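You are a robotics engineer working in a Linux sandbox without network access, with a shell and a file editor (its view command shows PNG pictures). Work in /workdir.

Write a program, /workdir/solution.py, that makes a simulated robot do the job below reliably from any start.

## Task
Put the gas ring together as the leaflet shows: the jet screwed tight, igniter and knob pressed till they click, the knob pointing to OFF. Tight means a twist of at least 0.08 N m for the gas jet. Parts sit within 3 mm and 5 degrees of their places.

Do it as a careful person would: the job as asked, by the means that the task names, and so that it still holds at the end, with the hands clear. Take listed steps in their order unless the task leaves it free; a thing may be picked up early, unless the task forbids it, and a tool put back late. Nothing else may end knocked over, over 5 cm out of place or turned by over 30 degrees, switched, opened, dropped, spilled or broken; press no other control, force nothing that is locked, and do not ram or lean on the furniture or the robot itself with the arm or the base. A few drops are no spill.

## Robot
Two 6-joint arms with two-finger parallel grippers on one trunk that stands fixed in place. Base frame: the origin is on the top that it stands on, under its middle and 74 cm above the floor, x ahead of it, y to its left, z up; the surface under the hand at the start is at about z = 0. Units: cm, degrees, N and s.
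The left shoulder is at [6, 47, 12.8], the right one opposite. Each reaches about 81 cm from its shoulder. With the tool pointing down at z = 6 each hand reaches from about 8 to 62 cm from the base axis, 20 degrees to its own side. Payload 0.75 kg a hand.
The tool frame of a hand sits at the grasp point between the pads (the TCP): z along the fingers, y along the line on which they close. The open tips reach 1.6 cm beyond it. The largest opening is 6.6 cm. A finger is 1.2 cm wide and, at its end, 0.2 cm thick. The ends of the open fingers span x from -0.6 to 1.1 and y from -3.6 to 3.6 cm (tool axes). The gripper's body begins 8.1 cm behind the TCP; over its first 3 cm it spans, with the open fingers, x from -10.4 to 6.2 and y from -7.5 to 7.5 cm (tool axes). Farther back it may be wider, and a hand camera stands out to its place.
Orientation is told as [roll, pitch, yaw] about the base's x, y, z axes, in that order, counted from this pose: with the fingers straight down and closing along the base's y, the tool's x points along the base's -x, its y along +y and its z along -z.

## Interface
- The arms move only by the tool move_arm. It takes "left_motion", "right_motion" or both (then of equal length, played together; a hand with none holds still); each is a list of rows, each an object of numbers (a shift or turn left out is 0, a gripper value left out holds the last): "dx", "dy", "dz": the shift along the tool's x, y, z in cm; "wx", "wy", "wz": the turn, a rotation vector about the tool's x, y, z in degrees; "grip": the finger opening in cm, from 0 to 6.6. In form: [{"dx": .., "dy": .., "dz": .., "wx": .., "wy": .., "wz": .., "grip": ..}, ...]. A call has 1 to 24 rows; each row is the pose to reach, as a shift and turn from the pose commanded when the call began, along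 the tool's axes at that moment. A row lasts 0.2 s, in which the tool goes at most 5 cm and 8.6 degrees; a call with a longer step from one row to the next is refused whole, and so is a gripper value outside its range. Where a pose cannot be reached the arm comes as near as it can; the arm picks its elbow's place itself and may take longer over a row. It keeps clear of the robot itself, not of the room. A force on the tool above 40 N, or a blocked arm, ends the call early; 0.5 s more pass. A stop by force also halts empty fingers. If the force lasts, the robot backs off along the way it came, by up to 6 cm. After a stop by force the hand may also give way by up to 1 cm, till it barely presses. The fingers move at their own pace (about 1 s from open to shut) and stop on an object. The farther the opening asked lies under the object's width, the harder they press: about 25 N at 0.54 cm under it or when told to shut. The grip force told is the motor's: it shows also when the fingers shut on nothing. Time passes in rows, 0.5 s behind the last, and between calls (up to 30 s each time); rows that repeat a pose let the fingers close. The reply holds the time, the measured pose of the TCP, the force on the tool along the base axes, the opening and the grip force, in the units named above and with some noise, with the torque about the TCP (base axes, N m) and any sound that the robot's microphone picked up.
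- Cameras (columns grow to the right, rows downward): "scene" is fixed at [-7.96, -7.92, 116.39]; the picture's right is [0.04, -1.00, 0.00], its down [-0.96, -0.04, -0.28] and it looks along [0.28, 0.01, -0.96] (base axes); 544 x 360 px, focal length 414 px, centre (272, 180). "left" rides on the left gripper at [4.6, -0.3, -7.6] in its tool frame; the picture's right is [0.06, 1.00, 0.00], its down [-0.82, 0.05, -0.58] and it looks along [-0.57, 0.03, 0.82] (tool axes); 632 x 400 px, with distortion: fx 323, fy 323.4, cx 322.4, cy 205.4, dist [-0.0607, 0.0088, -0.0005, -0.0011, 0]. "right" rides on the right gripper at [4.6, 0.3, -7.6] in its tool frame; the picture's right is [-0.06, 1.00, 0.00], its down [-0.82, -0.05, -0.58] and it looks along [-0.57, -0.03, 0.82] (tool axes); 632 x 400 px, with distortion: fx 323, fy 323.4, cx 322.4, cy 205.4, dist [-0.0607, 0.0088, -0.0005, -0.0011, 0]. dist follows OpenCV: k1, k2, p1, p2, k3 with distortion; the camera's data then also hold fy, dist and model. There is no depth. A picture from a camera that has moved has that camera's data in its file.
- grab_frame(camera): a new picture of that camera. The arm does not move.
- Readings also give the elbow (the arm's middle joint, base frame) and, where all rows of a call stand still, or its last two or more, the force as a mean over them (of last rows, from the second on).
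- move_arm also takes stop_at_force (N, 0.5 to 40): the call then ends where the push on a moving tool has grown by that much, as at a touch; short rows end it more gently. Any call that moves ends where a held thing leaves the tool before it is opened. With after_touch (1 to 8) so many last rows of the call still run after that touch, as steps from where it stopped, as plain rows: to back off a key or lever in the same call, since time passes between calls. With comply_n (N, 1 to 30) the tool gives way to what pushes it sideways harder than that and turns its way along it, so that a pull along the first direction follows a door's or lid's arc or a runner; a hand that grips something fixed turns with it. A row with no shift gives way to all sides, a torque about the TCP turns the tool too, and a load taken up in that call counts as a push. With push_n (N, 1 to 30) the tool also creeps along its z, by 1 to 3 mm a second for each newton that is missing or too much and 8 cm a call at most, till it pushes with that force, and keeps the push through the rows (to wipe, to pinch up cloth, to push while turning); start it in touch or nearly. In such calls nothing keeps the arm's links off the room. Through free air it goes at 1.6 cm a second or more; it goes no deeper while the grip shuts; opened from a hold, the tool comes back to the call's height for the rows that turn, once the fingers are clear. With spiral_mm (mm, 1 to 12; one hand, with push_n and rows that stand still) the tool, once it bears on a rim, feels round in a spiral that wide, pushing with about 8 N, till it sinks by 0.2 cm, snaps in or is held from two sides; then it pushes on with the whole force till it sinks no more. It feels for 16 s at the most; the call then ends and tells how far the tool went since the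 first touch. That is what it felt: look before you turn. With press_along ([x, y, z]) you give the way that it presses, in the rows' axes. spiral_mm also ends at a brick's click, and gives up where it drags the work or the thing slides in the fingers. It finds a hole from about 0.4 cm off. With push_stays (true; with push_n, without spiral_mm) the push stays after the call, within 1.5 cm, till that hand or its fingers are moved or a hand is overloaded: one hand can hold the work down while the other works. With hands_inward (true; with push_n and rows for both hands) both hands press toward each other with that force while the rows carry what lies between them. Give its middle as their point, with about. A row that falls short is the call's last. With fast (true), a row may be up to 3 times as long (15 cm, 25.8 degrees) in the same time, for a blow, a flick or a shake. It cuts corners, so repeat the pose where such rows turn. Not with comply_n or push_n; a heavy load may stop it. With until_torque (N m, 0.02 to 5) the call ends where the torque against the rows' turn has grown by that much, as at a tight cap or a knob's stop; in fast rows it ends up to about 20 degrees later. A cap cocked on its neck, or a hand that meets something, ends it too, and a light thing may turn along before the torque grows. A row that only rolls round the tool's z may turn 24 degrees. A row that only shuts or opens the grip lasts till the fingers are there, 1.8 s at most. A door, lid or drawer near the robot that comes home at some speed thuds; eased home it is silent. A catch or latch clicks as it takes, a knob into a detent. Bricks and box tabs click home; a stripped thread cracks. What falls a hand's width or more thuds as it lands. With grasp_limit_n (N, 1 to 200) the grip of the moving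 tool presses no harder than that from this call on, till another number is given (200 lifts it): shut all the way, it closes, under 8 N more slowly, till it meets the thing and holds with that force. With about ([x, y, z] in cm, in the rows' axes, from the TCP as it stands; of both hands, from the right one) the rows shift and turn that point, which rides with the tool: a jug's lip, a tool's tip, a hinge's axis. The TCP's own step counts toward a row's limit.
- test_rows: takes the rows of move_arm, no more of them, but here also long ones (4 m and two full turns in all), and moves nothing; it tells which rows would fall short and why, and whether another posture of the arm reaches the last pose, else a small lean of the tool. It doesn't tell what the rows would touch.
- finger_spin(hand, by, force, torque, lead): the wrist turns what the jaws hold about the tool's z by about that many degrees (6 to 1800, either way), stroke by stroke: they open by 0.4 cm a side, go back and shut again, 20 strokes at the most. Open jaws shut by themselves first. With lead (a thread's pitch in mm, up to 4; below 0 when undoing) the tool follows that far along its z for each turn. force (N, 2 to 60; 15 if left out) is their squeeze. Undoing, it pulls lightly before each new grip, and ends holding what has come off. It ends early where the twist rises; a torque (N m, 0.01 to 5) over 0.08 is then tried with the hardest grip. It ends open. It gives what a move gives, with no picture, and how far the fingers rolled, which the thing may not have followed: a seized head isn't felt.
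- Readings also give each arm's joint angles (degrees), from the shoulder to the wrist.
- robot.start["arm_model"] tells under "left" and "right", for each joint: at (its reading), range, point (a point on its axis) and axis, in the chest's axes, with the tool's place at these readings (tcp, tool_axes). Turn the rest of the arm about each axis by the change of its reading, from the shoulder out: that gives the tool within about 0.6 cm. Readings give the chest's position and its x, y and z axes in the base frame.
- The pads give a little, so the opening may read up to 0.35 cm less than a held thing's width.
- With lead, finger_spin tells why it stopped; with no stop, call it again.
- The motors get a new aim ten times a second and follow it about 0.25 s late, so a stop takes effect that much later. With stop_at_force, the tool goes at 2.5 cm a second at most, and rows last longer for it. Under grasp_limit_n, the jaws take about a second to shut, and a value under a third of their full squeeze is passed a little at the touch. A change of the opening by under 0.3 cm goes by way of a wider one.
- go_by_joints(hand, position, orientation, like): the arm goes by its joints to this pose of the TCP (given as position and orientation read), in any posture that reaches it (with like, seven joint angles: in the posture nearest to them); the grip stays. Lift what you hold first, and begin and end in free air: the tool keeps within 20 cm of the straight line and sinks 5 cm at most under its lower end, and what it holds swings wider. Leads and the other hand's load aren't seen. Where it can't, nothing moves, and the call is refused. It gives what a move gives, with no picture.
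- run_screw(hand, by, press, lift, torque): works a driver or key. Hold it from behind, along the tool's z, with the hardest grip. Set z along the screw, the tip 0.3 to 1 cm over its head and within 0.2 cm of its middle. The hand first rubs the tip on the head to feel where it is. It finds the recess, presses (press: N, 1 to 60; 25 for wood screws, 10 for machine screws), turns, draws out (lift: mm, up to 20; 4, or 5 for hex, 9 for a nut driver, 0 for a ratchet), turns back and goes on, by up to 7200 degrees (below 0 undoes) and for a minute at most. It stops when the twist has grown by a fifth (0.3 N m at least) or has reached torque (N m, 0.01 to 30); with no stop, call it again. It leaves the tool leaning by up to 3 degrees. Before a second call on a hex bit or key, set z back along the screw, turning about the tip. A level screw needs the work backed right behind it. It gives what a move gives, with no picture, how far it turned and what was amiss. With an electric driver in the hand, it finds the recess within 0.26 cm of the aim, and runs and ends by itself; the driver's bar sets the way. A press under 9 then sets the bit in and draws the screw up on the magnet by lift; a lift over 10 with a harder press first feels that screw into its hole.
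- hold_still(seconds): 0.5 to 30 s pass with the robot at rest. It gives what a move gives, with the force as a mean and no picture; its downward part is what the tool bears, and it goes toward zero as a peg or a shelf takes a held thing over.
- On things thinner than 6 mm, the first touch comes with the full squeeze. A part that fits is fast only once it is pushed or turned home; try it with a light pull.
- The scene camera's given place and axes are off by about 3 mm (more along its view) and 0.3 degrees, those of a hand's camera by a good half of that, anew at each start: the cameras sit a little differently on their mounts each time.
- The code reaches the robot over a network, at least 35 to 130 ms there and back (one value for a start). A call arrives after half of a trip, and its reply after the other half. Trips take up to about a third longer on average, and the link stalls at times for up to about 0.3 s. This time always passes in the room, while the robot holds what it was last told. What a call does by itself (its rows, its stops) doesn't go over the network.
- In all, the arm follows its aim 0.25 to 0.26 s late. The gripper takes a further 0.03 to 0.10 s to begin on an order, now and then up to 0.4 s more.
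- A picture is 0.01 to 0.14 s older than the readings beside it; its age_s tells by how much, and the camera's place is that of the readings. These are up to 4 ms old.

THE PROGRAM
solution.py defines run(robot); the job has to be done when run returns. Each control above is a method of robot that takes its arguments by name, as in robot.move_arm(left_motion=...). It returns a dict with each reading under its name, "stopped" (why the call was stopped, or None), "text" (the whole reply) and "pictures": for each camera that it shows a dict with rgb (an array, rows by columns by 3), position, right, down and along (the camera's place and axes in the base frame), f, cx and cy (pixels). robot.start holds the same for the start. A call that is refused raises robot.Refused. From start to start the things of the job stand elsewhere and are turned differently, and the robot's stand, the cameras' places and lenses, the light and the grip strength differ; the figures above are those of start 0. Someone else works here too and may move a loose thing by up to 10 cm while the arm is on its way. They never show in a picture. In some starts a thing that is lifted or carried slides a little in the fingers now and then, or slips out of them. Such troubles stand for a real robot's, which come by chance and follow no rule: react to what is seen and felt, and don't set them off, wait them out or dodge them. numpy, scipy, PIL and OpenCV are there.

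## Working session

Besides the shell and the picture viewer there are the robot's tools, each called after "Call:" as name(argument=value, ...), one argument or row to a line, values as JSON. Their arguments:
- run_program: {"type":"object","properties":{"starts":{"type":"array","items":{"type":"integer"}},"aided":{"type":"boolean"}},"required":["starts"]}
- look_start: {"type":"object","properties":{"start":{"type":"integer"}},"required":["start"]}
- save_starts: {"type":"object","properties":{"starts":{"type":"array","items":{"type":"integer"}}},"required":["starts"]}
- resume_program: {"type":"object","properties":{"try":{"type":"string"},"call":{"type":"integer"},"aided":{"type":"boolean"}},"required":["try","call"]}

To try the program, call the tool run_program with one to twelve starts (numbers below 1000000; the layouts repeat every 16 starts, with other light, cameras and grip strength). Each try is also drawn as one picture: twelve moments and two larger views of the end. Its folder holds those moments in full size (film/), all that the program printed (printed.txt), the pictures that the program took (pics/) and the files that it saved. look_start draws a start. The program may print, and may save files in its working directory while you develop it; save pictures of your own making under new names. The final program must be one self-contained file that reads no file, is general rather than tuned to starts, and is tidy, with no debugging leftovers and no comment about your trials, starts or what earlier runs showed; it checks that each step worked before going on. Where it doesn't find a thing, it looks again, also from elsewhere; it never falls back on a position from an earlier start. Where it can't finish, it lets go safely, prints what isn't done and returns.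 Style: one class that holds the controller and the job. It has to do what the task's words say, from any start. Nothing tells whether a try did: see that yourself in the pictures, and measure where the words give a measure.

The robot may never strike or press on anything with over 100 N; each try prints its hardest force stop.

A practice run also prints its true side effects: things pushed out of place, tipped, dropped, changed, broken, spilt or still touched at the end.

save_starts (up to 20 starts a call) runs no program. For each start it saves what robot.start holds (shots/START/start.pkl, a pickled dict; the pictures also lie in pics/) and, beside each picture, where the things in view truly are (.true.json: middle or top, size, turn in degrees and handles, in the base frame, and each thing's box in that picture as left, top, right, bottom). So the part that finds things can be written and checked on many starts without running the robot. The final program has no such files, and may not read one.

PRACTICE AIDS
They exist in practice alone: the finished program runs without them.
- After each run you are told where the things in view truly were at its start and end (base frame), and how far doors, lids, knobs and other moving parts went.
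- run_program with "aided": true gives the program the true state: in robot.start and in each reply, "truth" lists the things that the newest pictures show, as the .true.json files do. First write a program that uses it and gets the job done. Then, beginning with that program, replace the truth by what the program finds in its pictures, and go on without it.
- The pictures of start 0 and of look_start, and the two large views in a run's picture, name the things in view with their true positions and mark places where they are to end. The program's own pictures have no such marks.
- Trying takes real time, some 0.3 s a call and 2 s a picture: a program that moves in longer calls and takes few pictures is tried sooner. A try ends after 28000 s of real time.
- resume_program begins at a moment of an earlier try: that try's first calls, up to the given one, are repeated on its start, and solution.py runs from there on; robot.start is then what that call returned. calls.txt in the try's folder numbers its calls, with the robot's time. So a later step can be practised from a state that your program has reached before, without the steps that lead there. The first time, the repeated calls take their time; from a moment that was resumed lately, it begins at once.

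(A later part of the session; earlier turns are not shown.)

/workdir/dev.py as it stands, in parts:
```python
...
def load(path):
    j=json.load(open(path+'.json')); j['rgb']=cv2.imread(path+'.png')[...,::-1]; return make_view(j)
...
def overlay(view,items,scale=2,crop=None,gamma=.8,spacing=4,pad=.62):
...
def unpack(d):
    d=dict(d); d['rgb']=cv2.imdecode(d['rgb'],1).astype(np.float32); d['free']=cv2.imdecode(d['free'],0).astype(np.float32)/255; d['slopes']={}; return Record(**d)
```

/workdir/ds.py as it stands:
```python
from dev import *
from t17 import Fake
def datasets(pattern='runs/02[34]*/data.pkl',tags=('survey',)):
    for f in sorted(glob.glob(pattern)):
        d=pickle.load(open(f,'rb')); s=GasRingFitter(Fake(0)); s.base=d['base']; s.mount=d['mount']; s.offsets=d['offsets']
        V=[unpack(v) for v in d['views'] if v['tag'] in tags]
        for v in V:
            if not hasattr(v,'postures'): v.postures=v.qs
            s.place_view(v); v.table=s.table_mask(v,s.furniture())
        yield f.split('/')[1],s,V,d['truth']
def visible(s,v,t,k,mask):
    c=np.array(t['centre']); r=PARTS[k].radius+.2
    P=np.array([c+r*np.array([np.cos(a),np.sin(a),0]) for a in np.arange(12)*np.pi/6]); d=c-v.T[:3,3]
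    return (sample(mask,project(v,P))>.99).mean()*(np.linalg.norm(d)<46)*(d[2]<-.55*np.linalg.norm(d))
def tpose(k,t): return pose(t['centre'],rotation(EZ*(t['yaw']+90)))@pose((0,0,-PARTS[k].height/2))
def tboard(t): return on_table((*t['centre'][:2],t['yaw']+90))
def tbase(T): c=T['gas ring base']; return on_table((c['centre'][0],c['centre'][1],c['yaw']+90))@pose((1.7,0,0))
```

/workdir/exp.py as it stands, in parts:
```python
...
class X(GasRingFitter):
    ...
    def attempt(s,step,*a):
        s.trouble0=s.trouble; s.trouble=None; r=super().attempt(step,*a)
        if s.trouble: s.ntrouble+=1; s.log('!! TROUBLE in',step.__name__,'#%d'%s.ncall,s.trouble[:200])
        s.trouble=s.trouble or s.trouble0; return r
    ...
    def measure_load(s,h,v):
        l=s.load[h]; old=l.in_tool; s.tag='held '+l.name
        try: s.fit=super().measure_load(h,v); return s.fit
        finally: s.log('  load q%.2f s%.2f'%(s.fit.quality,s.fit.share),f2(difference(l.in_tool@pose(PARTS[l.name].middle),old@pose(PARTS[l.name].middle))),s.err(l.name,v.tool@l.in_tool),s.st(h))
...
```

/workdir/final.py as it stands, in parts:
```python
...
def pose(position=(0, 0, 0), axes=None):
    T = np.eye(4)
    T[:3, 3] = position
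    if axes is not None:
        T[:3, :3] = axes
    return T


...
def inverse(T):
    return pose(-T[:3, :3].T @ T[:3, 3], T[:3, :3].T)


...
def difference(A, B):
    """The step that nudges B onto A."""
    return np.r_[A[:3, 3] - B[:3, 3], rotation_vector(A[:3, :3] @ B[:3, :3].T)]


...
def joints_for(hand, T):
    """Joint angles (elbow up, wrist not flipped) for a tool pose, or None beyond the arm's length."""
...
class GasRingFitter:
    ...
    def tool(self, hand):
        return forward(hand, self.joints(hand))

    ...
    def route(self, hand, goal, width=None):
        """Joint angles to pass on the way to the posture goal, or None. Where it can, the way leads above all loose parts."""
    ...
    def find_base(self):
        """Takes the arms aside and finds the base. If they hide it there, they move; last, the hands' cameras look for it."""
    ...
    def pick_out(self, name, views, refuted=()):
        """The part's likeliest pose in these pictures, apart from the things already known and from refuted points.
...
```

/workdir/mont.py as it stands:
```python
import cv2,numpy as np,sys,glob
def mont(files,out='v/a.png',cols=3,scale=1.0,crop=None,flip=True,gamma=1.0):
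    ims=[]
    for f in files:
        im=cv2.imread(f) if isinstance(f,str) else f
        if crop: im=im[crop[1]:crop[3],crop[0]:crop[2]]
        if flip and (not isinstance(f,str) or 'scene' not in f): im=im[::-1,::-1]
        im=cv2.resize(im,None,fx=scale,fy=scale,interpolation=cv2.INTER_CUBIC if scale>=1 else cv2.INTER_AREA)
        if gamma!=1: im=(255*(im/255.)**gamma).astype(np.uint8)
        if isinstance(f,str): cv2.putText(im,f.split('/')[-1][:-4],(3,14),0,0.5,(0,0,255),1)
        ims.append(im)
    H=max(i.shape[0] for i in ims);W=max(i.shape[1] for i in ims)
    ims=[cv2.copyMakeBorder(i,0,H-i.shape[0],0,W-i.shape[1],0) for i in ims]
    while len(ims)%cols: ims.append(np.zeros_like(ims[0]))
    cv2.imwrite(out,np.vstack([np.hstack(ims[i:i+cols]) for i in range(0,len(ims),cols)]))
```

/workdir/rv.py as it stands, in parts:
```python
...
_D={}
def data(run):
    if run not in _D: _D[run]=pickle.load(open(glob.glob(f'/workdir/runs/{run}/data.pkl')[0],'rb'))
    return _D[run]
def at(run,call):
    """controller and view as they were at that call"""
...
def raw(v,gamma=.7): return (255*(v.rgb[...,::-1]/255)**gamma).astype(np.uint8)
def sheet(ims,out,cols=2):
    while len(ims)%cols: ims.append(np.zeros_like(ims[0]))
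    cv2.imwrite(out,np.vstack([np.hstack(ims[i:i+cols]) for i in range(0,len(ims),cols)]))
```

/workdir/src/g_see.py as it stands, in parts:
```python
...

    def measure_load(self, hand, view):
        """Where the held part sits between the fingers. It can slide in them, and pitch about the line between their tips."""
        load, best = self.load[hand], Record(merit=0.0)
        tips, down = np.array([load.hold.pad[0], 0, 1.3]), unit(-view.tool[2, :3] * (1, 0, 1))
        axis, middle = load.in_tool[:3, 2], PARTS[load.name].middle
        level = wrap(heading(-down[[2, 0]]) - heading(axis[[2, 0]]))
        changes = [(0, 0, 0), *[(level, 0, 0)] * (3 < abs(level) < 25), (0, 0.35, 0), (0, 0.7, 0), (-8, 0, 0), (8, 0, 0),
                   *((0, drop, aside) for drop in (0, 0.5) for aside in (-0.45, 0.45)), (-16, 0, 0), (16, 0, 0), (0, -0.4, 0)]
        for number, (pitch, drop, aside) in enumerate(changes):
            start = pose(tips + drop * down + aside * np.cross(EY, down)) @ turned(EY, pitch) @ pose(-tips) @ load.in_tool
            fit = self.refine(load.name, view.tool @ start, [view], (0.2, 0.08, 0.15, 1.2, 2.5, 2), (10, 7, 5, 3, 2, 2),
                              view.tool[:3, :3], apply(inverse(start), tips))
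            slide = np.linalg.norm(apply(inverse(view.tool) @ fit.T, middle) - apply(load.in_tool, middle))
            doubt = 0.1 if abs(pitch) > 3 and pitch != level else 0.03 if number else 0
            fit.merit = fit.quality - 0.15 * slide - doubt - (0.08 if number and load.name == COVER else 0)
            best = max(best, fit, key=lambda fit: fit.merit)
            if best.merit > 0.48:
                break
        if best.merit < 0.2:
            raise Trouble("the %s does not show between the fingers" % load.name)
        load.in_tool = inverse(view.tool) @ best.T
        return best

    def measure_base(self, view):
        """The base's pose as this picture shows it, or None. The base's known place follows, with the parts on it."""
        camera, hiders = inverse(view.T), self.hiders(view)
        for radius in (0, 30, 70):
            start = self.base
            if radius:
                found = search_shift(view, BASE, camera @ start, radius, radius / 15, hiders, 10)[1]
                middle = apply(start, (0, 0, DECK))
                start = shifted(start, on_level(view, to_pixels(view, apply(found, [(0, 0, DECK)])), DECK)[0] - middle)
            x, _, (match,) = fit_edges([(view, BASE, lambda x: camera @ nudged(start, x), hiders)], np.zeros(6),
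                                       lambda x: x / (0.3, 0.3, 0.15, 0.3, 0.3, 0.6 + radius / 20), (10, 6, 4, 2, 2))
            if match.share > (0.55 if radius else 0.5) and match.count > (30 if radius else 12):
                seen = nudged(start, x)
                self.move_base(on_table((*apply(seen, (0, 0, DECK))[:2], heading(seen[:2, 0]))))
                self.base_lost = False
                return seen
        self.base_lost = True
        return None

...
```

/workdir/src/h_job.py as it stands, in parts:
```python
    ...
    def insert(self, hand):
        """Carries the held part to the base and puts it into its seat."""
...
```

```bash
cd /workdir && sed -n '1,100p' src/d_world.py; head -8 runs/044_start216/log.txt | cut -c1-250
```

```text
# ---------------------------------------------------------------- room and clearance

ROOMY = 1.5


def distance_to(solid, points):
    """Distance of points from a solid; below zero inside."""
    if solid.faces is not None:
        return (points @ solid.faces[0].T - solid.faces[1]).max(1)
    local = points - solid.at
    p = np.c_[np.hypot(local[:, 0], local[:, 1]), local[:, 2]][:, None] - solid.profile
    side = np.roll(solid.profile, -1, 0) - solid.profile
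    along = np.clip(np.sum(p * side, 2) / np.sum(side * side, 1), 0, 1)
    distance = np.linalg.norm(p - along[..., None] * side, axis=2).min(1)
    crossed = ((p[..., 1] > 0) != (p[..., 1] > side[:, 1])) & (p[..., 0] < p[..., 1] * side[:, 0] / (side[:, 1] + 1e-12))
    return np.where(crossed.sum(1) % 2, -distance, distance)


def clearance(spheres, obstacles):
    """Least gap (ROOMY at most) between spheres (x, y, z, radius) and obstacles (solids, pose)."""
    least, reach = ROOMY, spheres[:, 3:] + ROOMY
    for solids, T in obstacles:
        local = (spheres[:, :3] - T[:3, 3]) @ T[:3, :3]
        low, high = np.array([s.low for s in solids]), np.array([s.high for s in solids])
        near = np.flatnonzero(np.all((local + reach > low.min(0)) & (local - reach < high.max(0)), 1))
        if len(near):
            touches = np.all(((local + reach)[near, None] > low) & ((local - reach)[near, None] < high), 2)
            for number in np.flatnonzero(touches.any(0)):
                some = near[touches[:, number]]
                least = min(least, (distance_to(solids[number], local[some]) - spheres[some, 3]).min())
    return least


def moved(T, spheres):
    return np.c_[apply(T, spheres[:, :3]), spheres[:, 3]]


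HAND_BODY = np.array([(x, y, -9.8, 2.7) for x in (-1.7, 1.7) for y in (-6, -3, 0, 3, 6)]
                     + [(5.3, y, -8.3, 2.0) for y in (-0.6, 0.6)] + [(-9, y, -12.2, 3.6) for y in (-1, 1)]
                     + [(-5, 0, -12.5, 2.8), (0, 0, -14, 4.0), (0, 0, -19.5, 4.3)])
FINGER = np.array([(x0 + (x1 - x0) * u, y0 + (y1 - y0) * v, z, radius)
                   for z, x0, x1, y0, y1, radius in ((1.55, -0.15, 0.85, 0.05, 0.15, 0.05), (1.0, -0.35, 0.95, 0.05, 0.4, 0.05),
                                                     (0.3, -0.6, 1.1, 0.1, 0.7, 0.05), (-0.6, -0.9, 1.25, 0.2, 1.1, 0.1),
                                                     (-1.7, -1.3, 1.45, 0.3, 1.6, 0.2), (-2.9, -1.7, 1.7, 0.5, 2.1, 0.3),
                                                     (-4.2, -2.2, 2.3, 0.7, 2.5, 0.5), (-5.6, -2.6, 2.7, 1.0, 2.3, 0.9))
                   for u in (0, 0.5, 1) for v in (0, 1)])


def finger_spheres(width):
    one = FINGER + (0, width / 2, 0, 0)
    return np.vstack([one, one * (1, -1, 1, 1)])


def arm_spheres(hand, q, carried):
    """Spheres that fill the arm and its hand; carried are further ones that ride on the tool."""
    upper, fore, _, _, tool = arm_frames(hand, q)
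    links = [(*apply(upper, (x, 0, z)), 4.6) for x, z in ((0, 12), (0, 18), (0, 24), (0, 29.5), (6, 30))]
    links += [(*apply(fore, (0, 0, z)), 4.3) for z in (6, 12, 18, 24)]
    return np.vstack([links, moved(tool, np.vstack([HAND_BODY, carried]))])


def blank(view, mask, spheres):
    """Clears the mask where the picture shows these spheres."""
    spheres = moved(inverse(view.T), spheres)
    for pixel, (x, y, depth, radius) in zip(to_pixels(view, spheres[:, :3]), spheres):
        if depth > radius:
            size = view.lens[0, 0] * (radius + 0.5) * np.linalg.norm((x, y, depth)) / depth ** 2
            cv2.circle(mask, tuple(map(int, pixel)), int(size), 0, -1)


def joint_strain(q):
    """How awkward a posture is: 0 for an easy one, infinite for one that the arm cannot hold."""
    if q is None:
        return np.inf
    room = np.minimum(q - JOINT_LOW, JOINT_HIGH - q)
    if room.min() < 3 or q[2] < 26 or q[4] < 14 or abs(q[3]) > 110:
        return np.inf
    return float(np.sum(ramp(12 - room, 0, 9) ** 2) + 2 * ramp(50 - q[2], 0, 24) ** 2 + ramp(40 - q[4], 0, 26) ** 2
                 + 0.3 * (q[3] / 60) ** 2 + 0.15 * (q[5] / 120) ** 2)


TABLE = [block("wood", upright(rectangle(-60, 140, -140, 140), -30, 0))]
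BOARD_TOP = 1.0
BOARD_HALF = np.array([15.0, 12.5])
BOARD = [prism("blue", rectangle(-BOARD_HALF[0], BOARD_HALF[0], -BOARD_HALF[1], BOARD_HALF[1]), 0, BOARD_TOP)]
HOLDER = [lathe("blue", [(0.35, BOARD_TOP), (1.05, BOARD_TOP), (1.05, 2.0), (0.35, 2.0)], (-9.3, 0))]
LEAFLET = [block("paper", [(x, y, z) for x, z in ((-9.65, 0), (9.65, 0), (0, 26.5)) for y in (-25, 25)])]
LEAFLET_ON_BASE = pose((24.2, 0, 0))
WALL = [block("wall", upright(rectangle(-100, 150, 0, 40), 0, 120))]
MAST = [lathe("robot", [(0, 0), (6, 0), (6, 12), (5, 16), (5, 70), (0, 70)])]
PEDESTALS = [lathe("robot", [(0, 0), (10.5, 0), (10.5, 7), (6.5, 12), (5.5, 17), (0, 17)], shoulder(hand)[:2]) for hand in HANDS]
KEEP_OUT = [lathe("robot", [(0, -2), (11.5, -2), (11.5, 9.4), (0, 9.4)], shoulder(hand)[:2]) for hand in HANDS]


def own_room(hand, q, width):
    """How far the hand is from the space round the pedestals into which the robot will not move it."""
    half = np.array([(0.3, width / 2, 1.2, 0.1), (2.0, width / 2 + 1.9, -4.8, 0.4), (-1.6, width / 2 + 1.6, -4.6, 0.7), (-0.4, 1.5, -12.8, 5.1)])
    return clearance(moved(forward(hand, q), np.vstack([half, half * (1, -1, 1, 1)])), [(KEEP_OUT, np.eye(4))])
    #2 t=4.6 ['stopped in row 12 (left hand): the arm was blocked; the commanded pose is now the measured one']
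scene base [29.29 -6.93] #5
    #9 t=12.8 ['left hand out of reach, approached as far as the arm can: row 1 (row 1: joint 3, 5 at its end (1 is at the shoulder); short by 0.5 cm and 0.0 degrees)']
    #14 t=18.8 ['left hand out of reach, approached as far as the arm can: row 2 (row 2: joint 3, 5 at its end (1 is at the shoulder); short by 0.5 cm and 1.0 degrees)']
    #17 t=20.9 ['left hand out of reach, approached as far as the arm can: row 1 (row 1: joint 3, 5 at its end (1 is at the shoulder); short by 1.0 cm and 3.0 degrees)']
!! TROUBLE in get_ready #17 the left arm was stopped on its way
scene base [29.29 -6.93] #20
calib [29.58 -6.32] [0.74 0.06 0.29 -1.78 0.27 0.56] [-1.30 -0.27 0.01 2.99 1.76 -3.34]
```

```bash
cd /workdir && sed -n '/CHECKPOINT.*pan support/,/CHECKPOINT.*control knob/p' runs/044_start220/log.txt | grep -v "^     base" | cut -c1-170; echo; sed -n '/CHECKPOINT.*gas jet/,/CHECKPOINT.*drip bowl/p' runs/044_start222/log.txt | grep "twist\|INSPECT\|approach" | cut -c1-150
```

```text
CHECKPOINT 353 pan support t=475 real=1115
located pan support #359 [36.28 27.67 1.13] 
approach pan support left tilt 0 cost 0.8 pad [0.35 1.05] goal [37.00 -0.87 6.12] T0 real=1136
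  down q0.84  miss [0.06 0.02 0.00 -0.17 -0.05 0.19] #367 F[0.90 -1.00 0.70] w6.14
  load q0.85 s0.98 [0.05 -0.03 -0.02 0.21 -0.25 -0.13]  #370 F[-0.20 -0.30 -8.40] w4.68
  load q0.66 s0.82 [0.01 0.03 0.09 -0.80 -1.97 0.32]  #372 F[-2.90 3.80 -8.00] w4.71
      SEEN [-0.14 -0.28 2.66] y89.7 t2.3 
     steer True 5 [0.04 0.05 -0.03 0.82 0.39 -0.16] dq [-0.10 0.50 -1.07 0.23 1.25 0.02]
  load q0.66 s0.80 [-0.01 -0.01 -0.02 0.20 -0.65 -0.01]  #379 F[-2.60 1.70 -5.10] w4.71
      SEEN [0.07 0.01 1.04] y89.9 t0.7 
     steer False 8 [0.37 0.16 0.04 1.47 -0.61 0.54] dq [0.08 0.54 -0.56 -0.77 0.38 0.78]
  load q0.65 s0.81 [-0.01 -0.02 -0.06 0.50 -1.56 0.20]  #388 F[-0.70 0.90 -4.90] w4.64
      SEEN [0.30 0.07 0.80] y90.4 t2.4 
     steer True 4 [0.00 -0.02 0.05 0.36 0.22 -0.21] dq [-0.05 0.43 -0.32 0.36 0.72 -0.35]
  load q0.69 s0.85 [-0.05 -0.00 -0.01 0.21 -1.87 -0.07]  #394 F[-2.00 1.50 -3.80] w4.64
      SEEN [0.10 -0.05 0.78] y89.9 t1.7 
     steer True 3 [0.00 -0.04 -0.03 0.19 0.29 -0.20] dq [-0.09 0.39 -0.26 0.51 0.18 -0.17]
  lined up [0.00 -0.04 0.67 0.19 0.29 -0.20] #398 F[-2.40 3.10 -3.00] w4.64
  lowered 0.60 [0.18 -0.08 0.61 -0.21 -0.71 0.03] #399 F[4.80 -5.80 1.30] w4.64 
    #400 t=542.1 ['the left tool went since the first touch: [0.25, 0.79, -0.41]']
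  SPIRAL [0.25 0.79 -0.42 -1.03 -0.43 4.27] #400 F[3.60 -2.90 4.50] w4.64 
  load q0.66 s0.80 [0.07 0.04 0.02 -0.48 -0.05 -0.02]  #401 F[3.60 -2.90 4.50] w4.64
      SEEN [0.81 0.71 0.26] y94.3 t1.3 
  press_home False #401 F[3.60 -2.90 4.50] w4.64
  load q0.64 s0.80 [-0.02 -0.01 0.01 -0.26 -0.16 -0.18]  #404 F[-1.00 1.50 -6.30] w4.64
      SEEN [0.74 0.87 1.31] y94.6 t0.8 
     steer True 1 [-0.02 -0.07 0.01 0.33 0.04 -0.24] dq [0.07 0.56 -0.57 0.11 0.66 -0.33]
  load q0.65 s0.83 [0.04 -0.01 -0.04 0.07 0.12 0.07]  #407 F[-3.40 4.70 -6.70] w4.64
      SEEN [-0.09 -0.06 1.13] y89.7 t0.3 
     steer False 3 [-0.21 -0.07 0.03 1.39 -0.89 -1.11] dq [0.72 0.37 -0.19 -1.47 0.05 -0.08]
  load q0.66 s0.86 [-0.09 -0.01 -0.05 0.26 -1.47 -0.14]  #411 F[-5.70 5.00 -2.80] w4.64
      SEEN [-0.14 -0.15 0.76] y89.1 t2.7 
     steer False 2 [-0.12 -0.00 -0.01 0.32 0.84 0.08] dq [-0.12 0.33 0.11 1.02 0.68 -0.09]
  load q0.67 s0.87 [-0.07 -0.02 -0.07 0.51 -3.63 -0.31]  #415 F[-2.80 3.80 -5.30] w4.64
      SEEN [-0.01 -0.04 0.74] y90.4 t2.8 
     steer True 4 [-0.03 0.04 0.12 0.36 0.55 -0.00] dq [-0.11 0.54 -0.69 0.78 1.41 -0.16]
  lined up [-0.03 0.04 0.82 0.36 0.55 -0.00] #420 F[-2.30 0.60 -5.00] w4.68
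  lowered 0.60 [0.19 0.01 0.60 -0.13 -0.56 -0.32] #421 F[5.00 -5.00 2.00] w4.68 
    #422 t=564.5 ['the left tool went since the first touch: [-0.85, 0.0, -0.52]', 'stopped in row 2 (left hand): it sank and bears again, or is held from two sides; the 
  SPIRAL [-0.91 -0.00 -0.49 -0.22 -0.50 0.91] #422 F[1.70 -2.20 2.20] w4.65 
  load q0.50 s0.57 [-0.02 0.01 -0.04 0.37 1.21 -0.15]  #423 F[1.70 -2.20 2.20] w4.65
      SEEN [-0.56 0.00 0.17] y90.8 t0.7 
  press_home False #423 F[1.70 -2.20 2.20] w4.65
  load q0.67 s0.89 [-0.22 -0.01 -0.05 -0.02 -8.26 0.70]  #426 F[0.00 -0.20 -5.20] w4.65
      SEEN [-0.58 0.17 1.05] y90.1 t7.7 
     steer False 8 [1.03 0.50 0.39 2.13 -1.13 3.13] dq [-0.05 0.95 -2.78 -0.88 2.42 2.81]
  load q0.63 s0.83 [-0.05 -0.01 -0.08 0.41 -2.73 0.16]  #436 F[-3.60 4.50 -7.90] w4.63
      SEEN [1.03 0.45 1.49] y93.0 t4.2 
     steer True 3 [-0.01 -0.01 0.11 0.08 0.69 0.19] dq [-0.14 1.64 -2.36 1.37 1.92 0.08]
  load q0.70 s0.88 [-0.08 -0.01 -0.08 0.45 -3.27 -0.10]  #441 F[-4.40 4.80 -5.90] w4.64
      SEEN [0.11 -0.03 0.86] y90.4 t2.6 
     steer False 2 [0.06 0.10 -0.12 -0.23 0.73 0.10] dq [-0.36 0.80 -0.22 1.15 0.61 -0.43]
  load q0.82 s0.97 [-0.47 -0.04 -0.30 0.22 -0.53 -1.06]  #445 F[5.80 -5.30 3.60] w4.64
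      SEEN [0.67 0.07 0.64] y91.1 t0.2 
     steer False 8 [-0.10 0.19 -0.59 1.71 0.19 0.08] dq [0.58 1.30 -1.70 -0.40 1.61 0.24]
  lined up [-0.10 0.19 0.11 1.71 0.19 0.08] #454 F[3.90 -6.80 -4.90] w4.60
  lowered -0.05 [-0.07 0.03 -0.14 0.82 -0.02 0.48] #455 F[3.90 -5.20 1.30] w4.60 
  load q0.72 s0.84 [0.05 -0.03 -0.20 0.57 0.21 0.42]  #456 F[3.90 -5.20 1.30] w4.60
      SEEN [-0.06 -0.05 0.09] y90.3 t0.2 
  press_home True #456 F[3.90 -5.20 1.30] w4.60
!! TROUBLE in try_part #458 the left arm does not reach
!! TROUBLE in withdraw #458 the left arm does not reach
INSPECT pan support #462 q0.82 SEEN [-0.02 0.04 0.06] y90.3 t0.3  True
located pan support #462 [36.96 -0.78 6.18] 
CHECKPOINT 462 control knob t=597 real=1555

approach gas jet left tilt -20 cost 2.9 pad [0.35 1.05] goal [36.92 -5.40 5.62] T0 real=409
INSPECT gas jet #106 q0.77 SEEN [-0.01 0.04 0.43] y-15.4 t1.2  True
approach gas jet right tilt 0 cost 0.0 pad [0.   1.05] goal [36.97 -5.43 6.00] T0 real=490
  twist (288, 12) 287 False [-0.17 -0.60 0.30] #122 g27 
  twist (288, 12) 288 False [-0.16 -0.26 -0.02] #129 g27 
  twist (288, 12) 288 False [-0.16 -0.16 0.11] #136 g27 
  twist (288, 12) 34 True [0.31 -0.56 0.16] #141 g27 
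  twist (24, 6) 24 False [0.23 -0.48 0.15] #147 g27 
  twist (288, 12) 48 True [0.13 -0.60 0.11] #151 g27 
  twist (24, 6) 24 False [0.24 -0.46 -0.05] #157 g26 
  twist (288, 12) 28 True [0.46 -0.56 -0.10] #162 g27 
  twist (24, 6) 24 False [0.03 -0.15 0.02] #170 g27 
  twist (288, 12) 31 True [0.38 -0.57 0.06] #175 g27 
  twist (24, 6) 23 False [0.41 -0.49 0.12] #181 g27 
  twist (288, 12) 35 True [0.36 -0.65 -0.09] #187 g27 
  twist (24, 6) 23 False [0.44 -0.52 -0.03] #193 g27 
  twist (288, 12) 36 True [0.44 -0.71 -0.05] #197 g27 
  twist (24, 6) 8 True [0.43 -0.38 0.04] #203 g27 
  twist (24, 6) 4 True [0.55 -0.31 -0.07] #211 g27 
  twist (15, 7.5) 15 False [-0.02 -0.03 -0.01] #217 g27 
  twist (15, 7.5) 13 False [0.40 -0.46 -0.01] #222 g27 
INSPECT gas jet #224 q0.77 SEEN [0.09 -0.19 0.14] y-0.0 t1.9  True
```

```bash
cd /workdir && head -22 runs/044_start216/calls.txt; ls runs/044_start216/pics | head -12; cat rv.py; cat > solution.py <<'E'
import sys; sys.path.insert(0,'/workdir')
from exp import *
class Z(X):
    def note(s,r):
        print(s.ncall+1,r['left_joint angles'],r['left_position'],r['left_contact_force'],(r['stopped'] or '')[:40]); return super().note(r)
def run(robot):
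    s=Z(robot); print(robot.start['left_joint angles'],robot.start['left_position'])
    print([np.round(q,0) for q in s.route('left',joints_for('left',pose(PARKED,TOOL_DOWN)))])
    s.find_base(); s.attempt(s.calibrate)
E
```

```text
1 0.9 s go_by_joints
2 4.6 s move_arm
3 5.4 s go_by_joints
4 6.4 s move_arm
5 6.5 s grab_frame
6 8.2 s go_by_joints
7 10.7 s move_arm
8 12.0 s go_by_joints
9 12.8 s move_arm
10 12.9 s grab_frame
11 14.1 s go_by_joints
12 16.1 s move_arm
13 17.6 s go_by_joints
14 18.8 s move_arm
15 18.9 s grab_frame
16 20.1 s go_by_joints
17 20.9 s move_arm
18 22.1 s go_by_joints
19 25.7 s move_arm
20 25.8 s grab_frame
21 29.6 s move_arm
22 29.7 s grab_frame
000_left.json
000_left.png
000_right.json
000_right.png
000_scene.json
000_scene.png
006_scene.json
006_scene.png
012_left.json
012_left.png
018_left.json
018_left.png
from dev import *
from t17 import Fake
from ds import tpose,tbase
_D={}
def data(run):
    if run not in _D: _D[run]=pickle.load(open(glob.glob(f'/workdir/runs/{run}/data.pkl')[0],'rb'))
    return _D[run]
def at(run,call):
    """controller and view as they were at that call"""
    d=data(run); p=next(v for v in d['views'] if v['call']==call); s=GasRingFitter(Fake(0)); s.mount=d['mount']; s.offsets=d['offsets']
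    v=unpack(p); st=pickle.loads(v.state); s.base=st['base']; s.places=st['places']; s.fitted=st['fitted']; s.boards=st['boards']
    s.load={h:l and Record(name=l[0],in_tool=l[1],hold=Record(pad=l[2],width=l[3])) for h,l in st['load'].items()}
    s.joints=lambda h: v.postures[h]
    for k in s.fitted:
        if k in s.places: s.places[k]=s.levelled(k)
    return s,v
def things(s,v):
    out=[(BASE,s.base)]+[(PARTS[k].solids,T) for k,T in s.places.items() if s.over_base(T)]
    l=s.load[v.hand]
    return out+([(PARTS[l.name].solids,v.tool@l.in_tool)] if l else [])
def raw(v,gamma=.7): return (255*(v.rgb[...,::-1]/255)**gamma).astype(np.uint8)
def sheet(ims,out,cols=2):
    while len(ims)%cols: ims.append(np.zeros_like(ims[0]))
    cv2.imwrite(out,np.vstack([np.hstack(ims[i:i+cols]) for i in range(0,len(ims),cols)]))
```

Call:
run_program(
  starts=[216],
)

```text
start 216: the program ran to its end; ended at 40 s after 23 calls; force stops 0; side effects: none; picture: runs/045_start216/film.png
truly, at the start (base frame, cm): gas ring base middle [28.3, -6.3, 3.8], turned -92.0 degrees; drip bowl middle [38.8, -46.9, 1.9], turned -108.0 degrees; burner body middle [20.8, -49.1, 2.7], turned -143.0 degrees; burner cover middle [14.1, -25.3, 1.4], turned 18.0 degrees; pan support middle [36.9, 30.0, 2.9], turned 22.0 degrees; gas jet middle [32.8, 10.2, 0.9], turned -135.0 degrees; igniter middle [19.7, 34.7, 2.7], turned 175.0 degrees; control knob middle [10.9, 14.4, 1.2], turned 71.0 degrees; blue board middle [28.7, -38.0, 0.5], turned -87.0 degrees; leaflet middle [56.4, -4.9, 13.3], turned -90.0 degrees; blue board middle [29.7, 24.6, 1.0], turned -90.0 degrees
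truly, at the end (base frame, cm): gas ring base middle [28.3, -6.3, 3.8], turned -92.0 degrees; drip bowl middle [38.8, -46.9, 1.9], turned -108.0 degrees; burner body middle [20.8, -49.1, 2.7], turned -143.0 degrees; flame crown middle [24.2, -31.4, 1.7], turned 24.0 degrees; burner cover middle [14.1, -25.3, 1.4], turned 18.0 degrees; pan support middle [36.9, 30.0, 2.9], turned 22.0 degrees; gas jet middle [32.8, 10.2, 0.9], turned -135.0 degrees; igniter middle [19.7, 34.7, 2.7], turned 175.0 degrees; control knob middle [10.9, 14.4, 1.2], turned 71.0 degrees; blue board middle [28.7, -38.0, 0.5], turned -87.0 degrees; blue board middle [29.7, 24.6, 1.0], turned -90.0 degrees; leaflet middle [56.4, -4.9, 13.3], turned -90.0 degrees
[63.9, 50.5, 0.0, 9.2, 0.0, 122.5, 63.5] [28.93, 0.27, 22.49]
[array([ 12., -12., 105.,  -0.,  87.,  12.])]
1 [63.9, 50.9, 0.0, 8.2, 0.0, 123.0, 63.5] [28.93, 0.28, 22.49] [-0.6, 0.2, 0.1] 
2 [11.4, -11.7, 0.0, 104.3, 0.2, 87.6, 11.4] [35.09, 41.07, 22.05] [2.9, -0.8, 0.9] 
3 [11.4, -11.8, 0.0, 104.5, 0.2, 87.5, 11.4] [34.99, 41.12, 21.98] [3.7, -0.5, 1.1] 
4 [11.4, -11.8, 0.0, 104.5, 0.3, 87.5, 11.4] [34.98, 41.12, 21.98] [3.1, -1.1, 1.5] 
6 [69.0, 30.2, 0.0, 47.1, 9.7, 106.3, 70.8] [20.3, 0.83, 22.64] [-2.1, 4.2, -2.0] 
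8 [72.7, 30.5, 0.0, 55.0, 0.1, 94.5, 22.8] [20.91, -1.04, 18.03] [0.6, -1.5, 1.0] 
10 [69.0, 30.2, 0.0, 50.7, -8.2, 111.7, -33.3] [24.75, 5.45, 21.19] [-1.7, 2.7, -1.9] 
12 [63.3, 32.8, 0.0, 51.5, 18.9, 89.5, 109.0] [24.12, -3.37, 18.99] [-0.9, 1.2, 0.4] 
14 [11.3, -11.6, 0.0, 104.2, -0.1, 87.2, 11.5] [35.24, 41.21, 22.05] [2.8, -0.3, 0.8] 
15 [11.3, -11.7, 0.0, 104.4, -0.1, 87.2, 11.5] [35.18, 41.21, 21.99] [3.5, -0.6, 0.7] 
17 [11.3, -11.8, 0.0, 104.5, -0.1, 87.2, 11.5] [35.16, 41.22, 21.97] [2.3, -0.2, 0.9] 
19 [11.3, -11.8, 0.0, 104.5, -0.2, 87.2, 11.5] [35.14, 41.23, 21.97] [1.3, 0.1, 1.0] 
21 [11.3, -11.9, 0.0, 104.6, -0.2, 87.2, 11.5] [35.12, 41.25, 21.97] [1.4, -0.1, 0.0] 
23 [11.3, -11.9, 0.0, 104.6, -0.2, 87.1, 11.5] [35.11, 41.26, 21.97] [1.1, -0.1, 0.2]
```

```bash
cd /workdir && cat > t64.py <<'E'
from rv import *
s,v=at('044_start221',80)
print(v.postures, s.offsets)
st=pickle.load(open('runs/044_start221/state_68.pkl','rb')); s.lenses=st['lenses']; s.wall=st['wall']
vs=[unpack(p) for p in data('044_start221')['views'] if p['call'] in (78,80)]
f=s.pick_out(JET,vs,[np.array([16.38,35.04,1.0])]); print(f.belief,f.T is not None and f.T[:3,3])
print([ (p['call'],p['tag']) for p in data('044_start221')['views']][-6:])
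ims=[raw(x) for x in vs]
s2,v2=at('044_start220',370); ims.append(raw(v2))
for c in (372,379,445):
    s2,v2=at('044_start220',c); ims.append(raw(v2))
sheet(ims,'v/a.png')
E
python t64.py; sed -n 76,90p runs/044_start221/calls.txt; grep -n "^def overlay\|^def draw" -A12 dev.py | head -40
```

```text
{'left': array([ 61.55, -13.07, 141.43,  -7.97,  65.38, 155.76]), 'right': array([ 11.78, -11.86, 104.21,  -0.01,  87.25,  11.67])} {'left': array([-2.16, -0.79,  0.63,  5.1 , -2.44, -0.85]), 'right': array([-0.54, -0.02,  0.11,  0.56, -2.01,  2.65])}
0.7202111347619183 [17.18 41.59  0.17]
[(71, 'locate gas jet'), (74, 'locate gas jet'), (76, 'approach gas jet'), (78, 'locate gas jet'), (80, 'locate gas jet'), (82, 'locate gas jet')]
76 163.1 s grab_frame
77 165.4 s move_arm
78 165.4 s grab_frame
79 170.3 s move_arm
80 170.3 s grab_frame
81 173.6 s move_arm
82 173.6 s grab_frame
83 179.1 s move_arm
84 179.9 s go_by_joints
85 181.1 s move_arm
86 181.9 s go_by_joints
87 183.0 s move_arm
88 183.8 s go_by_joints
89 185.0 s move_arm
90 185.8 s go_by_joints
10:def overlay(view,items,scale=2,crop=None,gamma=.8,spacing=4,pad=.62):
11-    im=(255*(view.rgb[...,::-1]/255)**gamma).astype(np.uint8); alluv=[]; cols=[]
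12-    for solids,T in items:
13-        C=inverse(view.T)@T
14-        e=visible_edges(solids,view,C,spacing)
15-        alluv.append(to_pixels(view,apply(C,e.points))); cols+=[(0,0,255) if a!=b else (0,255,0) for a,b in zip(e.behind,e.ahead)]
16-    uv=np.vstack(alluv) if alluv else np.zeros((0,2)); size=(int(im.shape[1]*scale),int(im.shape[0]*scale)); M=np.array([[scale,0,(scale-1)/2],[0,scale,(scale-1)/2]],float)
17-    if crop:
18-        size=(crop,crop)
19-        c,w=((uv.min(0)+uv.max(0))/2,max((uv.max(0)-uv.min(0)).max()*pad,16)) if len(uv) else (np.array(im.shape[1::-1])/2,300)
20-        k=crop/2/w; M=np.array([[k,0,crop/2-c[0]*k],[0,k,crop/2-c[1]*k]])
21-    im=cv2.warpAffine(im,M,size,flags=cv2.INTER_CUBIC)
22-    for p,c in zip(uv@M[:,:2].T+M[:,2],cols): cv2.circle(im,tuple((p*16).astype(int)),14,c,-1,cv2.LINE_AA,4)
```

View /workdir/v/a.png

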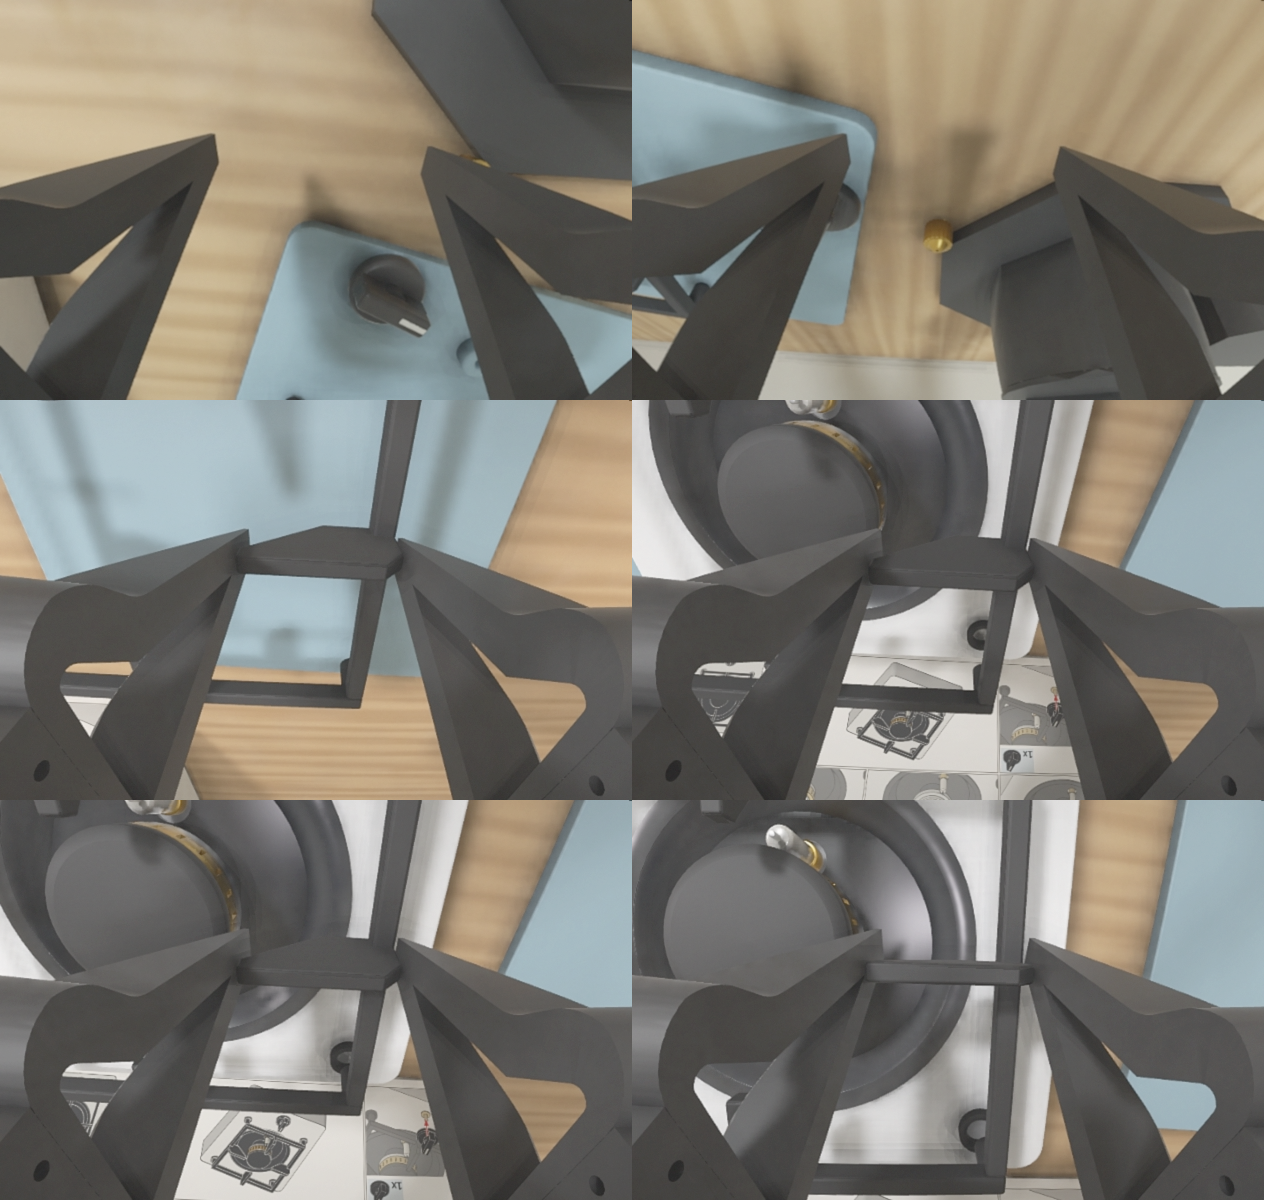

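```bash
cd /workdir && cat > t65.py <<'E'
from rv import *
f2=lambda v:'['+' '.join('%.2f'%x for x in np.ravel(v))+']'
s,v=at(sys.argv[1],int(sys.argv[2])); h=v.hand; l=s.load[h]; old=l.in_tool
ref=s.refine
def refine(*a,**k):
    f=ref(*a,**k); m=pose(PARTS[l.name].middle); print('q%.2f'%f.quality,f2(difference(inverse(v.tool)@f.T@m,old@m))); f.quality-=0.3; return f
s.refine=refine
s.measure_load(h,v)
E
python t65.py 044_start220 372
```

```text
q0.66 [0.01 0.03 0.09 -0.80 -1.97 0.32]
q0.43 [0.10 0.09 0.21 -0.06 0.25 -0.15]
q0.37 [-0.00 0.13 0.36 0.36 0.40 -0.27]
q0.31 [-0.02 0.02 -0.05 0.01 -8.16 2.12]
q0.36 [-0.30 0.02 0.01 -0.44 8.89 -2.48]
q0.80 [-0.34 0.02 0.04 -0.93 0.03 -0.09]
q0.41 [0.31 0.04 0.08 -0.57 0.20 -0.12]
q0.71 [-0.44 0.05 0.17 -0.71 -0.42 0.01]
q0.34 [0.52 0.11 0.36 -0.20 -0.16 -0.12]
q0.22 [0.09 0.04 -0.10 0.22 -14.69 2.58]
q0.20 [0.05 -0.02 -0.08 -0.12 15.86 -1.40]
q0.81 [-0.32 0.01 0.03 -1.03 0.09 -0.09]
```

```bash
cd /workdir && cat > t66.py <<'E'
# regression: measure_load with early exit at 0.48 vs. 0.75
from rv import *
import rv,inspect as I,re,textwrap
f2=lambda v:'['+' '.join('%.2f'%x for x in np.ravel(v))+']'
src=open('src/g_see.py').read(); a=src.index('    def measure_load'); b=src.index('    def measure_base')
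def variant(thr):
    ns=dict(globals()); exec(textwrap.dedent(src[a:b]).replace('best.merit > 0.48','best.merit > %s'%thr),ns); return ns['measure_load']
A,B=variant(0.48),variant(0.75); n=0
for run in sys.argv[1:]:
    run=os.path.basename(run)
    for p in data(run)['views']:
        st=pickle.loads(p['state']); l=st['load'].get(p['hand'])
        if not l: continue
        s,v=at(run,p['call']); load=s.load[v.hand]; old=load.in_tool; R=[]; n+=1
        for F in (A,B):
            load.in_tool=old
            try: f=F(s,v.hand,v)
            except Trouble: break
            R.append(f)
            if f.merit>0.75: break
        if len(R)==2 and not np.allclose(R[0].T,R[1].T):
            m=pose(PARTS[load.name].middle); d=difference(inverse(v.tool)@R[1].T@m,inverse(v.tool)@R[0].T@m)
            if np.linalg.norm(d[:3])>0.06 or np.linalg.norm(d[3:])>1.5: print(run,p['call'],load.name,'q %.2f -> %.2f'%(R[0].quality,R[1].quality),f2(d),flush=True)
    rv._D.clear()
print(n)
E
(timeout 560 python t66.py runs/043_start{208,209,210,215} runs/039_start{48,132,149} > /tmp/a.txt 2>&1 & timeout 560 python t66.py runs/044_start{220,222,223,218,216} runs/039_start{51,153} > /tmp/b.txt 2>&1; wait); cat /tmp/a.txt /tmp/b.txt
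```

```text
043_start210 85 gas jet q 0.56 -> 0.61 [0.05 -0.00 -0.09 -0.02 -0.98 0.00]
043_start210 410 control knob q 0.60 -> 0.69 [0.06 0.00 -0.09 0.10 -3.15 0.48]
043_start215 179 drip bowl q 0.52 -> 0.55 [0.14 -0.08 -0.02 -0.10 -0.75 2.26]
043_start215 215 igniter q 0.65 -> 0.73 [0.15 -0.01 -0.32 -0.10 -2.58 -0.01]
039_start132 414 pan support q 0.64 -> 0.77 [0.11 -0.05 -0.23 0.28 -2.23 0.55]
251
044_start220 372 pan support q 0.66 -> 0.81 [-0.33 -0.02 -0.06 -0.23 2.06 -0.42]
044_start220 379 pan support q 0.66 -> 0.80 [-0.35 -0.02 -0.04 -0.31 2.09 -0.46]
044_start220 388 pan support q 0.65 -> 0.81 [-0.36 -0.02 -0.05 -0.16 2.06 -0.41]
044_start220 394 pan support q 0.69 -> 0.81 [-0.36 -0.02 -0.05 -0.32 2.18 -0.49]
044_start220 401 pan support q 0.66 -> 0.83 [-0.42 -0.04 -0.12 -0.59 3.11 -0.80]
044_start220 404 pan support q 0.64 -> 0.84 [-0.42 -0.03 -0.14 -0.20 3.01 -0.65]
044_start220 407 pan support q 0.65 -> 0.79 [-0.45 -0.03 -0.10 -0.29 2.90 -0.70]
044_start220 411 pan support q 0.66 -> 0.82 [-0.40 -0.02 -0.08 -0.30 2.61 -0.57]
044_start220 415 pan support q 0.67 -> 0.80 [-0.45 -0.01 -0.06 -0.42 2.81 -0.64]
044_start220 423 pan support q 0.50 -> 0.79 [-0.46 -0.03 -0.14 -0.73 -1.26 0.15]
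044_start220 436 pan support q 0.63 -> 0.82 [-0.38 -0.02 -0.12 -0.50 2.93 -0.81]
044_start220 441 pan support q 0.70 -> 0.83 [-0.39 -0.02 -0.10 -0.59 2.98 -0.94]
044_start222 275 igniter q 0.54 -> 0.63 [0.15 0.00 -0.35 0.07 -1.52 0.01]
044_start223 231 igniter q 0.60 -> 0.68 [0.08 -0.02 -0.20 0.09 0.77 0.32]
044_start216 426 control knob q 0.69 -> 0.72 [0.05 0.01 0.02 0.88 -3.41 1.10]
039_start51 510 control knob q 0.67 -> 0.71 [0.02 0.01 0.00 0.82 -1.87 1.48]
039_start153 109 gas jet q 0.61 -> 0.74 [-0.01 -0.01 0.01 -0.54 3.94 0.72]
241
```

```bash
cd /workdir && sed -n '/CHECKPOINT.*gas jet/,/INSPECT/p' runs/043_start208/log.txt | grep -v "^     base" | cut -c1-150 | head -48; sed -n '/CHECKPOINT.*pan support/,/TROUBLE/p' runs/043_start215/log.txt | grep -v "^     base" | cut -c1-150
```

```text
CHECKPOINT 72 gas jet t=132 real=351
located gas jet #76 [23.65 39.73 0.07] 
approach gas jet left tilt -20 cost 3.4 pad [0.35 1.05] goal [37.03 -6.21 5.62] T0 real=384
  down q0.48  miss [0.02 -0.02 -0.02 -0.14 0.02 0.07] #83 F[1.80 -0.70 1.50] w3.40
  load q0.51 s0.64 [0.09 -0.00 -0.14 -0.02 0.58 0.01]  #86 F[0.20 -0.10 -1.70] w1.57
  load q0.54 s0.67 [0.03 -0.01 -0.09 0.06 1.18 -0.08]  #88 F[-3.10 4.10 -1.00] w1.57
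      SEEN [-0.24 -0.02 3.15] y29.8 t0.8 
  load q0.48 s0.65 [0.02 -0.00 -0.03 0.05 0.74 -0.06]  #98 F[0.80 0.70 0.90] w1.57
      SEEN [0.03 -0.14 1.63] y29.8 t0.3 
  lined up [0.12 -0.01 0.98 0.35 -0.85 0.13] #107 F[0.00 -1.10 4.70] w1.57
  lowered 0.57 [0.24 -0.24 0.56 -0.68 -0.51 0.11] #108 F[-0.50 -0.40 8.60] w1.57 
    #109 t=224.5 ['the left tool went since the first touch: [1.07, 0.19, -0.69]', 'stopped in row 2 (left hand): it sank and bears again, or is held 
  SPIRAL [1.02 0.16 -0.76 -0.14 -0.01 -0.12] #109 F[-0.10 1.80 -0.20] w1.56 
  load q0.54 s0.68 [-0.02 0.01 -0.09 0.04 1.24 0.00]  #110 F[-0.10 1.80 -0.20] w1.56
      SEEN [1.27 -0.04 0.27] y30.1 t0.4 
  press_home False #110 F[-0.10 1.80 -0.20] w1.56
  load q0.60 s0.75 [0.00 -0.01 -0.02 -0.01 1.07 -0.01]  #113 F[1.80 -3.20 0.70] w1.56
      SEEN [1.26 0.02 1.43] y30.0 t2.1 
  load q0.50 s0.63 [0.00 0.00 -0.01 0.03 0.75 -0.04]  #118 F[3.30 -4.70 -0.90] w1.56
      SEEN [0.00 -0.06 1.48] y30.0 t0.4 
  lined up [-0.01 0.03 1.00 1.06 0.60 0.24] #122 F[-2.70 3.10 0.80] w1.56
  lowered 0.64 [0.08 -0.24 0.64 -0.73 -0.49 0.01] #123 F[1.60 -2.80 4.30] w1.56 
    #124 t=245.4 ['the left tool went since the first touch: [1.17, -0.07, -0.73]', 'stopped in row 2 (left hand): it sank and bears again, or is held
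  SPIRAL [1.18 -0.12 -0.73 -1.51 -0.63 -0.07] #124 F[-1.40 1.20 1.50] w1.56 
  load q0.60 s0.77 [-0.01 0.01 0.03 -0.07 0.15 0.13]  #125 F[-1.40 1.20 1.50] w1.56
      SEEN [1.27 -0.38 0.24] y29.9 t2.3 
  press_home False #125 F[-1.40 1.20 1.50] w1.56
  load q0.62 s0.75 [0.00 -0.01 0.00 0.03 0.20 -0.07]  #128 F[-1.00 0.00 -1.00] w1.56
      SEEN [1.17 -0.12 0.95] y30.1 t0.8 
  load q0.48 s0.59 [0.00 -0.00 -0.01 -0.03 0.28 0.04]  #130 F[3.20 -4.90 -1.30] w1.56
      SEEN [-0.04 -0.06 1.31] y29.9 t0.0 
  lined up [-0.03 -0.02 0.99 0.55 -0.35 0.21] #136 F[-0.40 0.90 3.00] w1.56
  lowered 0.57 [0.12 -0.33 0.56 -0.79 -0.64 0.14] #137 F[-0.30 0.60 9.10] w1.56 
    #138 t=265.9 ['the left tool went since the first touch: [0.82, -0.35, -0.69]', 'stopped in row 2 (left hand): it sank and bears again, or is held
  SPIRAL [0.83 -0.33 -0.68 -0.44 -0.07 0.12] #138 F[-0.10 2.00 0.60] w1.56 
  load q0.51 s0.69 [-0.00 -0.00 0.00 -0.12 0.34 0.16]  #139 F[-0.10 2.00 0.60] w1.56
      SEEN [0.92 -0.65 0.28] y30.2 t0.9 
  press_home False #139 F[-0.10 2.00 0.60] w1.56
!! TROUBLE in try_part #141 the gas jet does not go into its seat
!! TROUBLE in set_down #142 the gas jet cannot be set down as it is held
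!! TROUBLE in set_down #142 the gas jet cannot be set down as it is held
  lowered 7.43 [0.16 -0.16 7.43 -0.76 -0.48 0.01] #151 F[1.60 -1.30 7.10] w1.56 
INSPECT gas jet #159 q0.83 SEEN [2.08 -2.05 -0.98] y30.5 t0.9  False
CHECKPOINT 379 pan support t=538 real=1096
located pan support #384 [32.57 28.01 1.18] 
approach pan support left tilt -5 cost 0.9 pad [0.35 1.05] goal [32.00 3.93 6.12] T0 real=1108
  down q0.82  miss [0.01 -0.02 -0.08 0.01 0.04 0.01] #392 F[1.30 0.80 0.50] w6.21
  load q0.81 s0.87 [0.15 -0.04 -0.08 0.51 -0.26 -0.09]  #395 F[0.90 0.10 -8.20] w4.66
  load q0.76 s0.85 [-0.00 -0.01 -0.02 0.07 0.00 -0.01]  #397 F[-0.60 1.10 -5.70] w4.66
      SEEN [-0.03 -0.37 2.68] y-0.4 t0.2 
     steer True 8 [-0.15 0.12 -0.01 1.23 1.04 0.02] dq [-0.26 0.79 -1.73 0.34 2.20 0.21]
  load q0.75 s0.84 [0.00 -0.00 0.00 -0.03 -0.04 0.00]  #407 F[-3.10 2.60 -6.40] w4.66
      SEEN [-0.10 -0.01 0.93] y-0.1 t1.6 
    #409 t=574.6 ['stopped in row 2 (left hand): the force on the tool passed its limit at 40 N (the readings are from after the stop); the commanded 
!! TROUBLE in try_part #409 the left hand met something
```

```bash
cd /workdir && cat > t67.py <<'E'
from rv import *
ims=[]
for c in (74,76,78,81,86,88,98,110):
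    try: s,v=at('043_start208',c)
    except StopIteration: print('no',c); continue
    l=s.load[v.hand]; T=v.tool@l.in_tool if l else s.places[JET]
    ims.append(overlay(v,[(PARTS[JET].solids,T)],crop=330,pad=1.5))
print([ (p['call'],p['tag']) for p in data('043_start208')['views'] if 70<p['call']<112])
sheet(ims,'v/a.png',4)
E
python t67.py
```

```text
no 78
no 81
[(72, 'survey'), (74, 'locate gas jet'), (76, 'locate gas jet'), (79, 'approach gas jet'), (82, 'approach gas jet'), (86, 'approach gas jet'), (88, 'held gas jet'), (98, 'held gas jet'), (110, 'held gas jet')]
```

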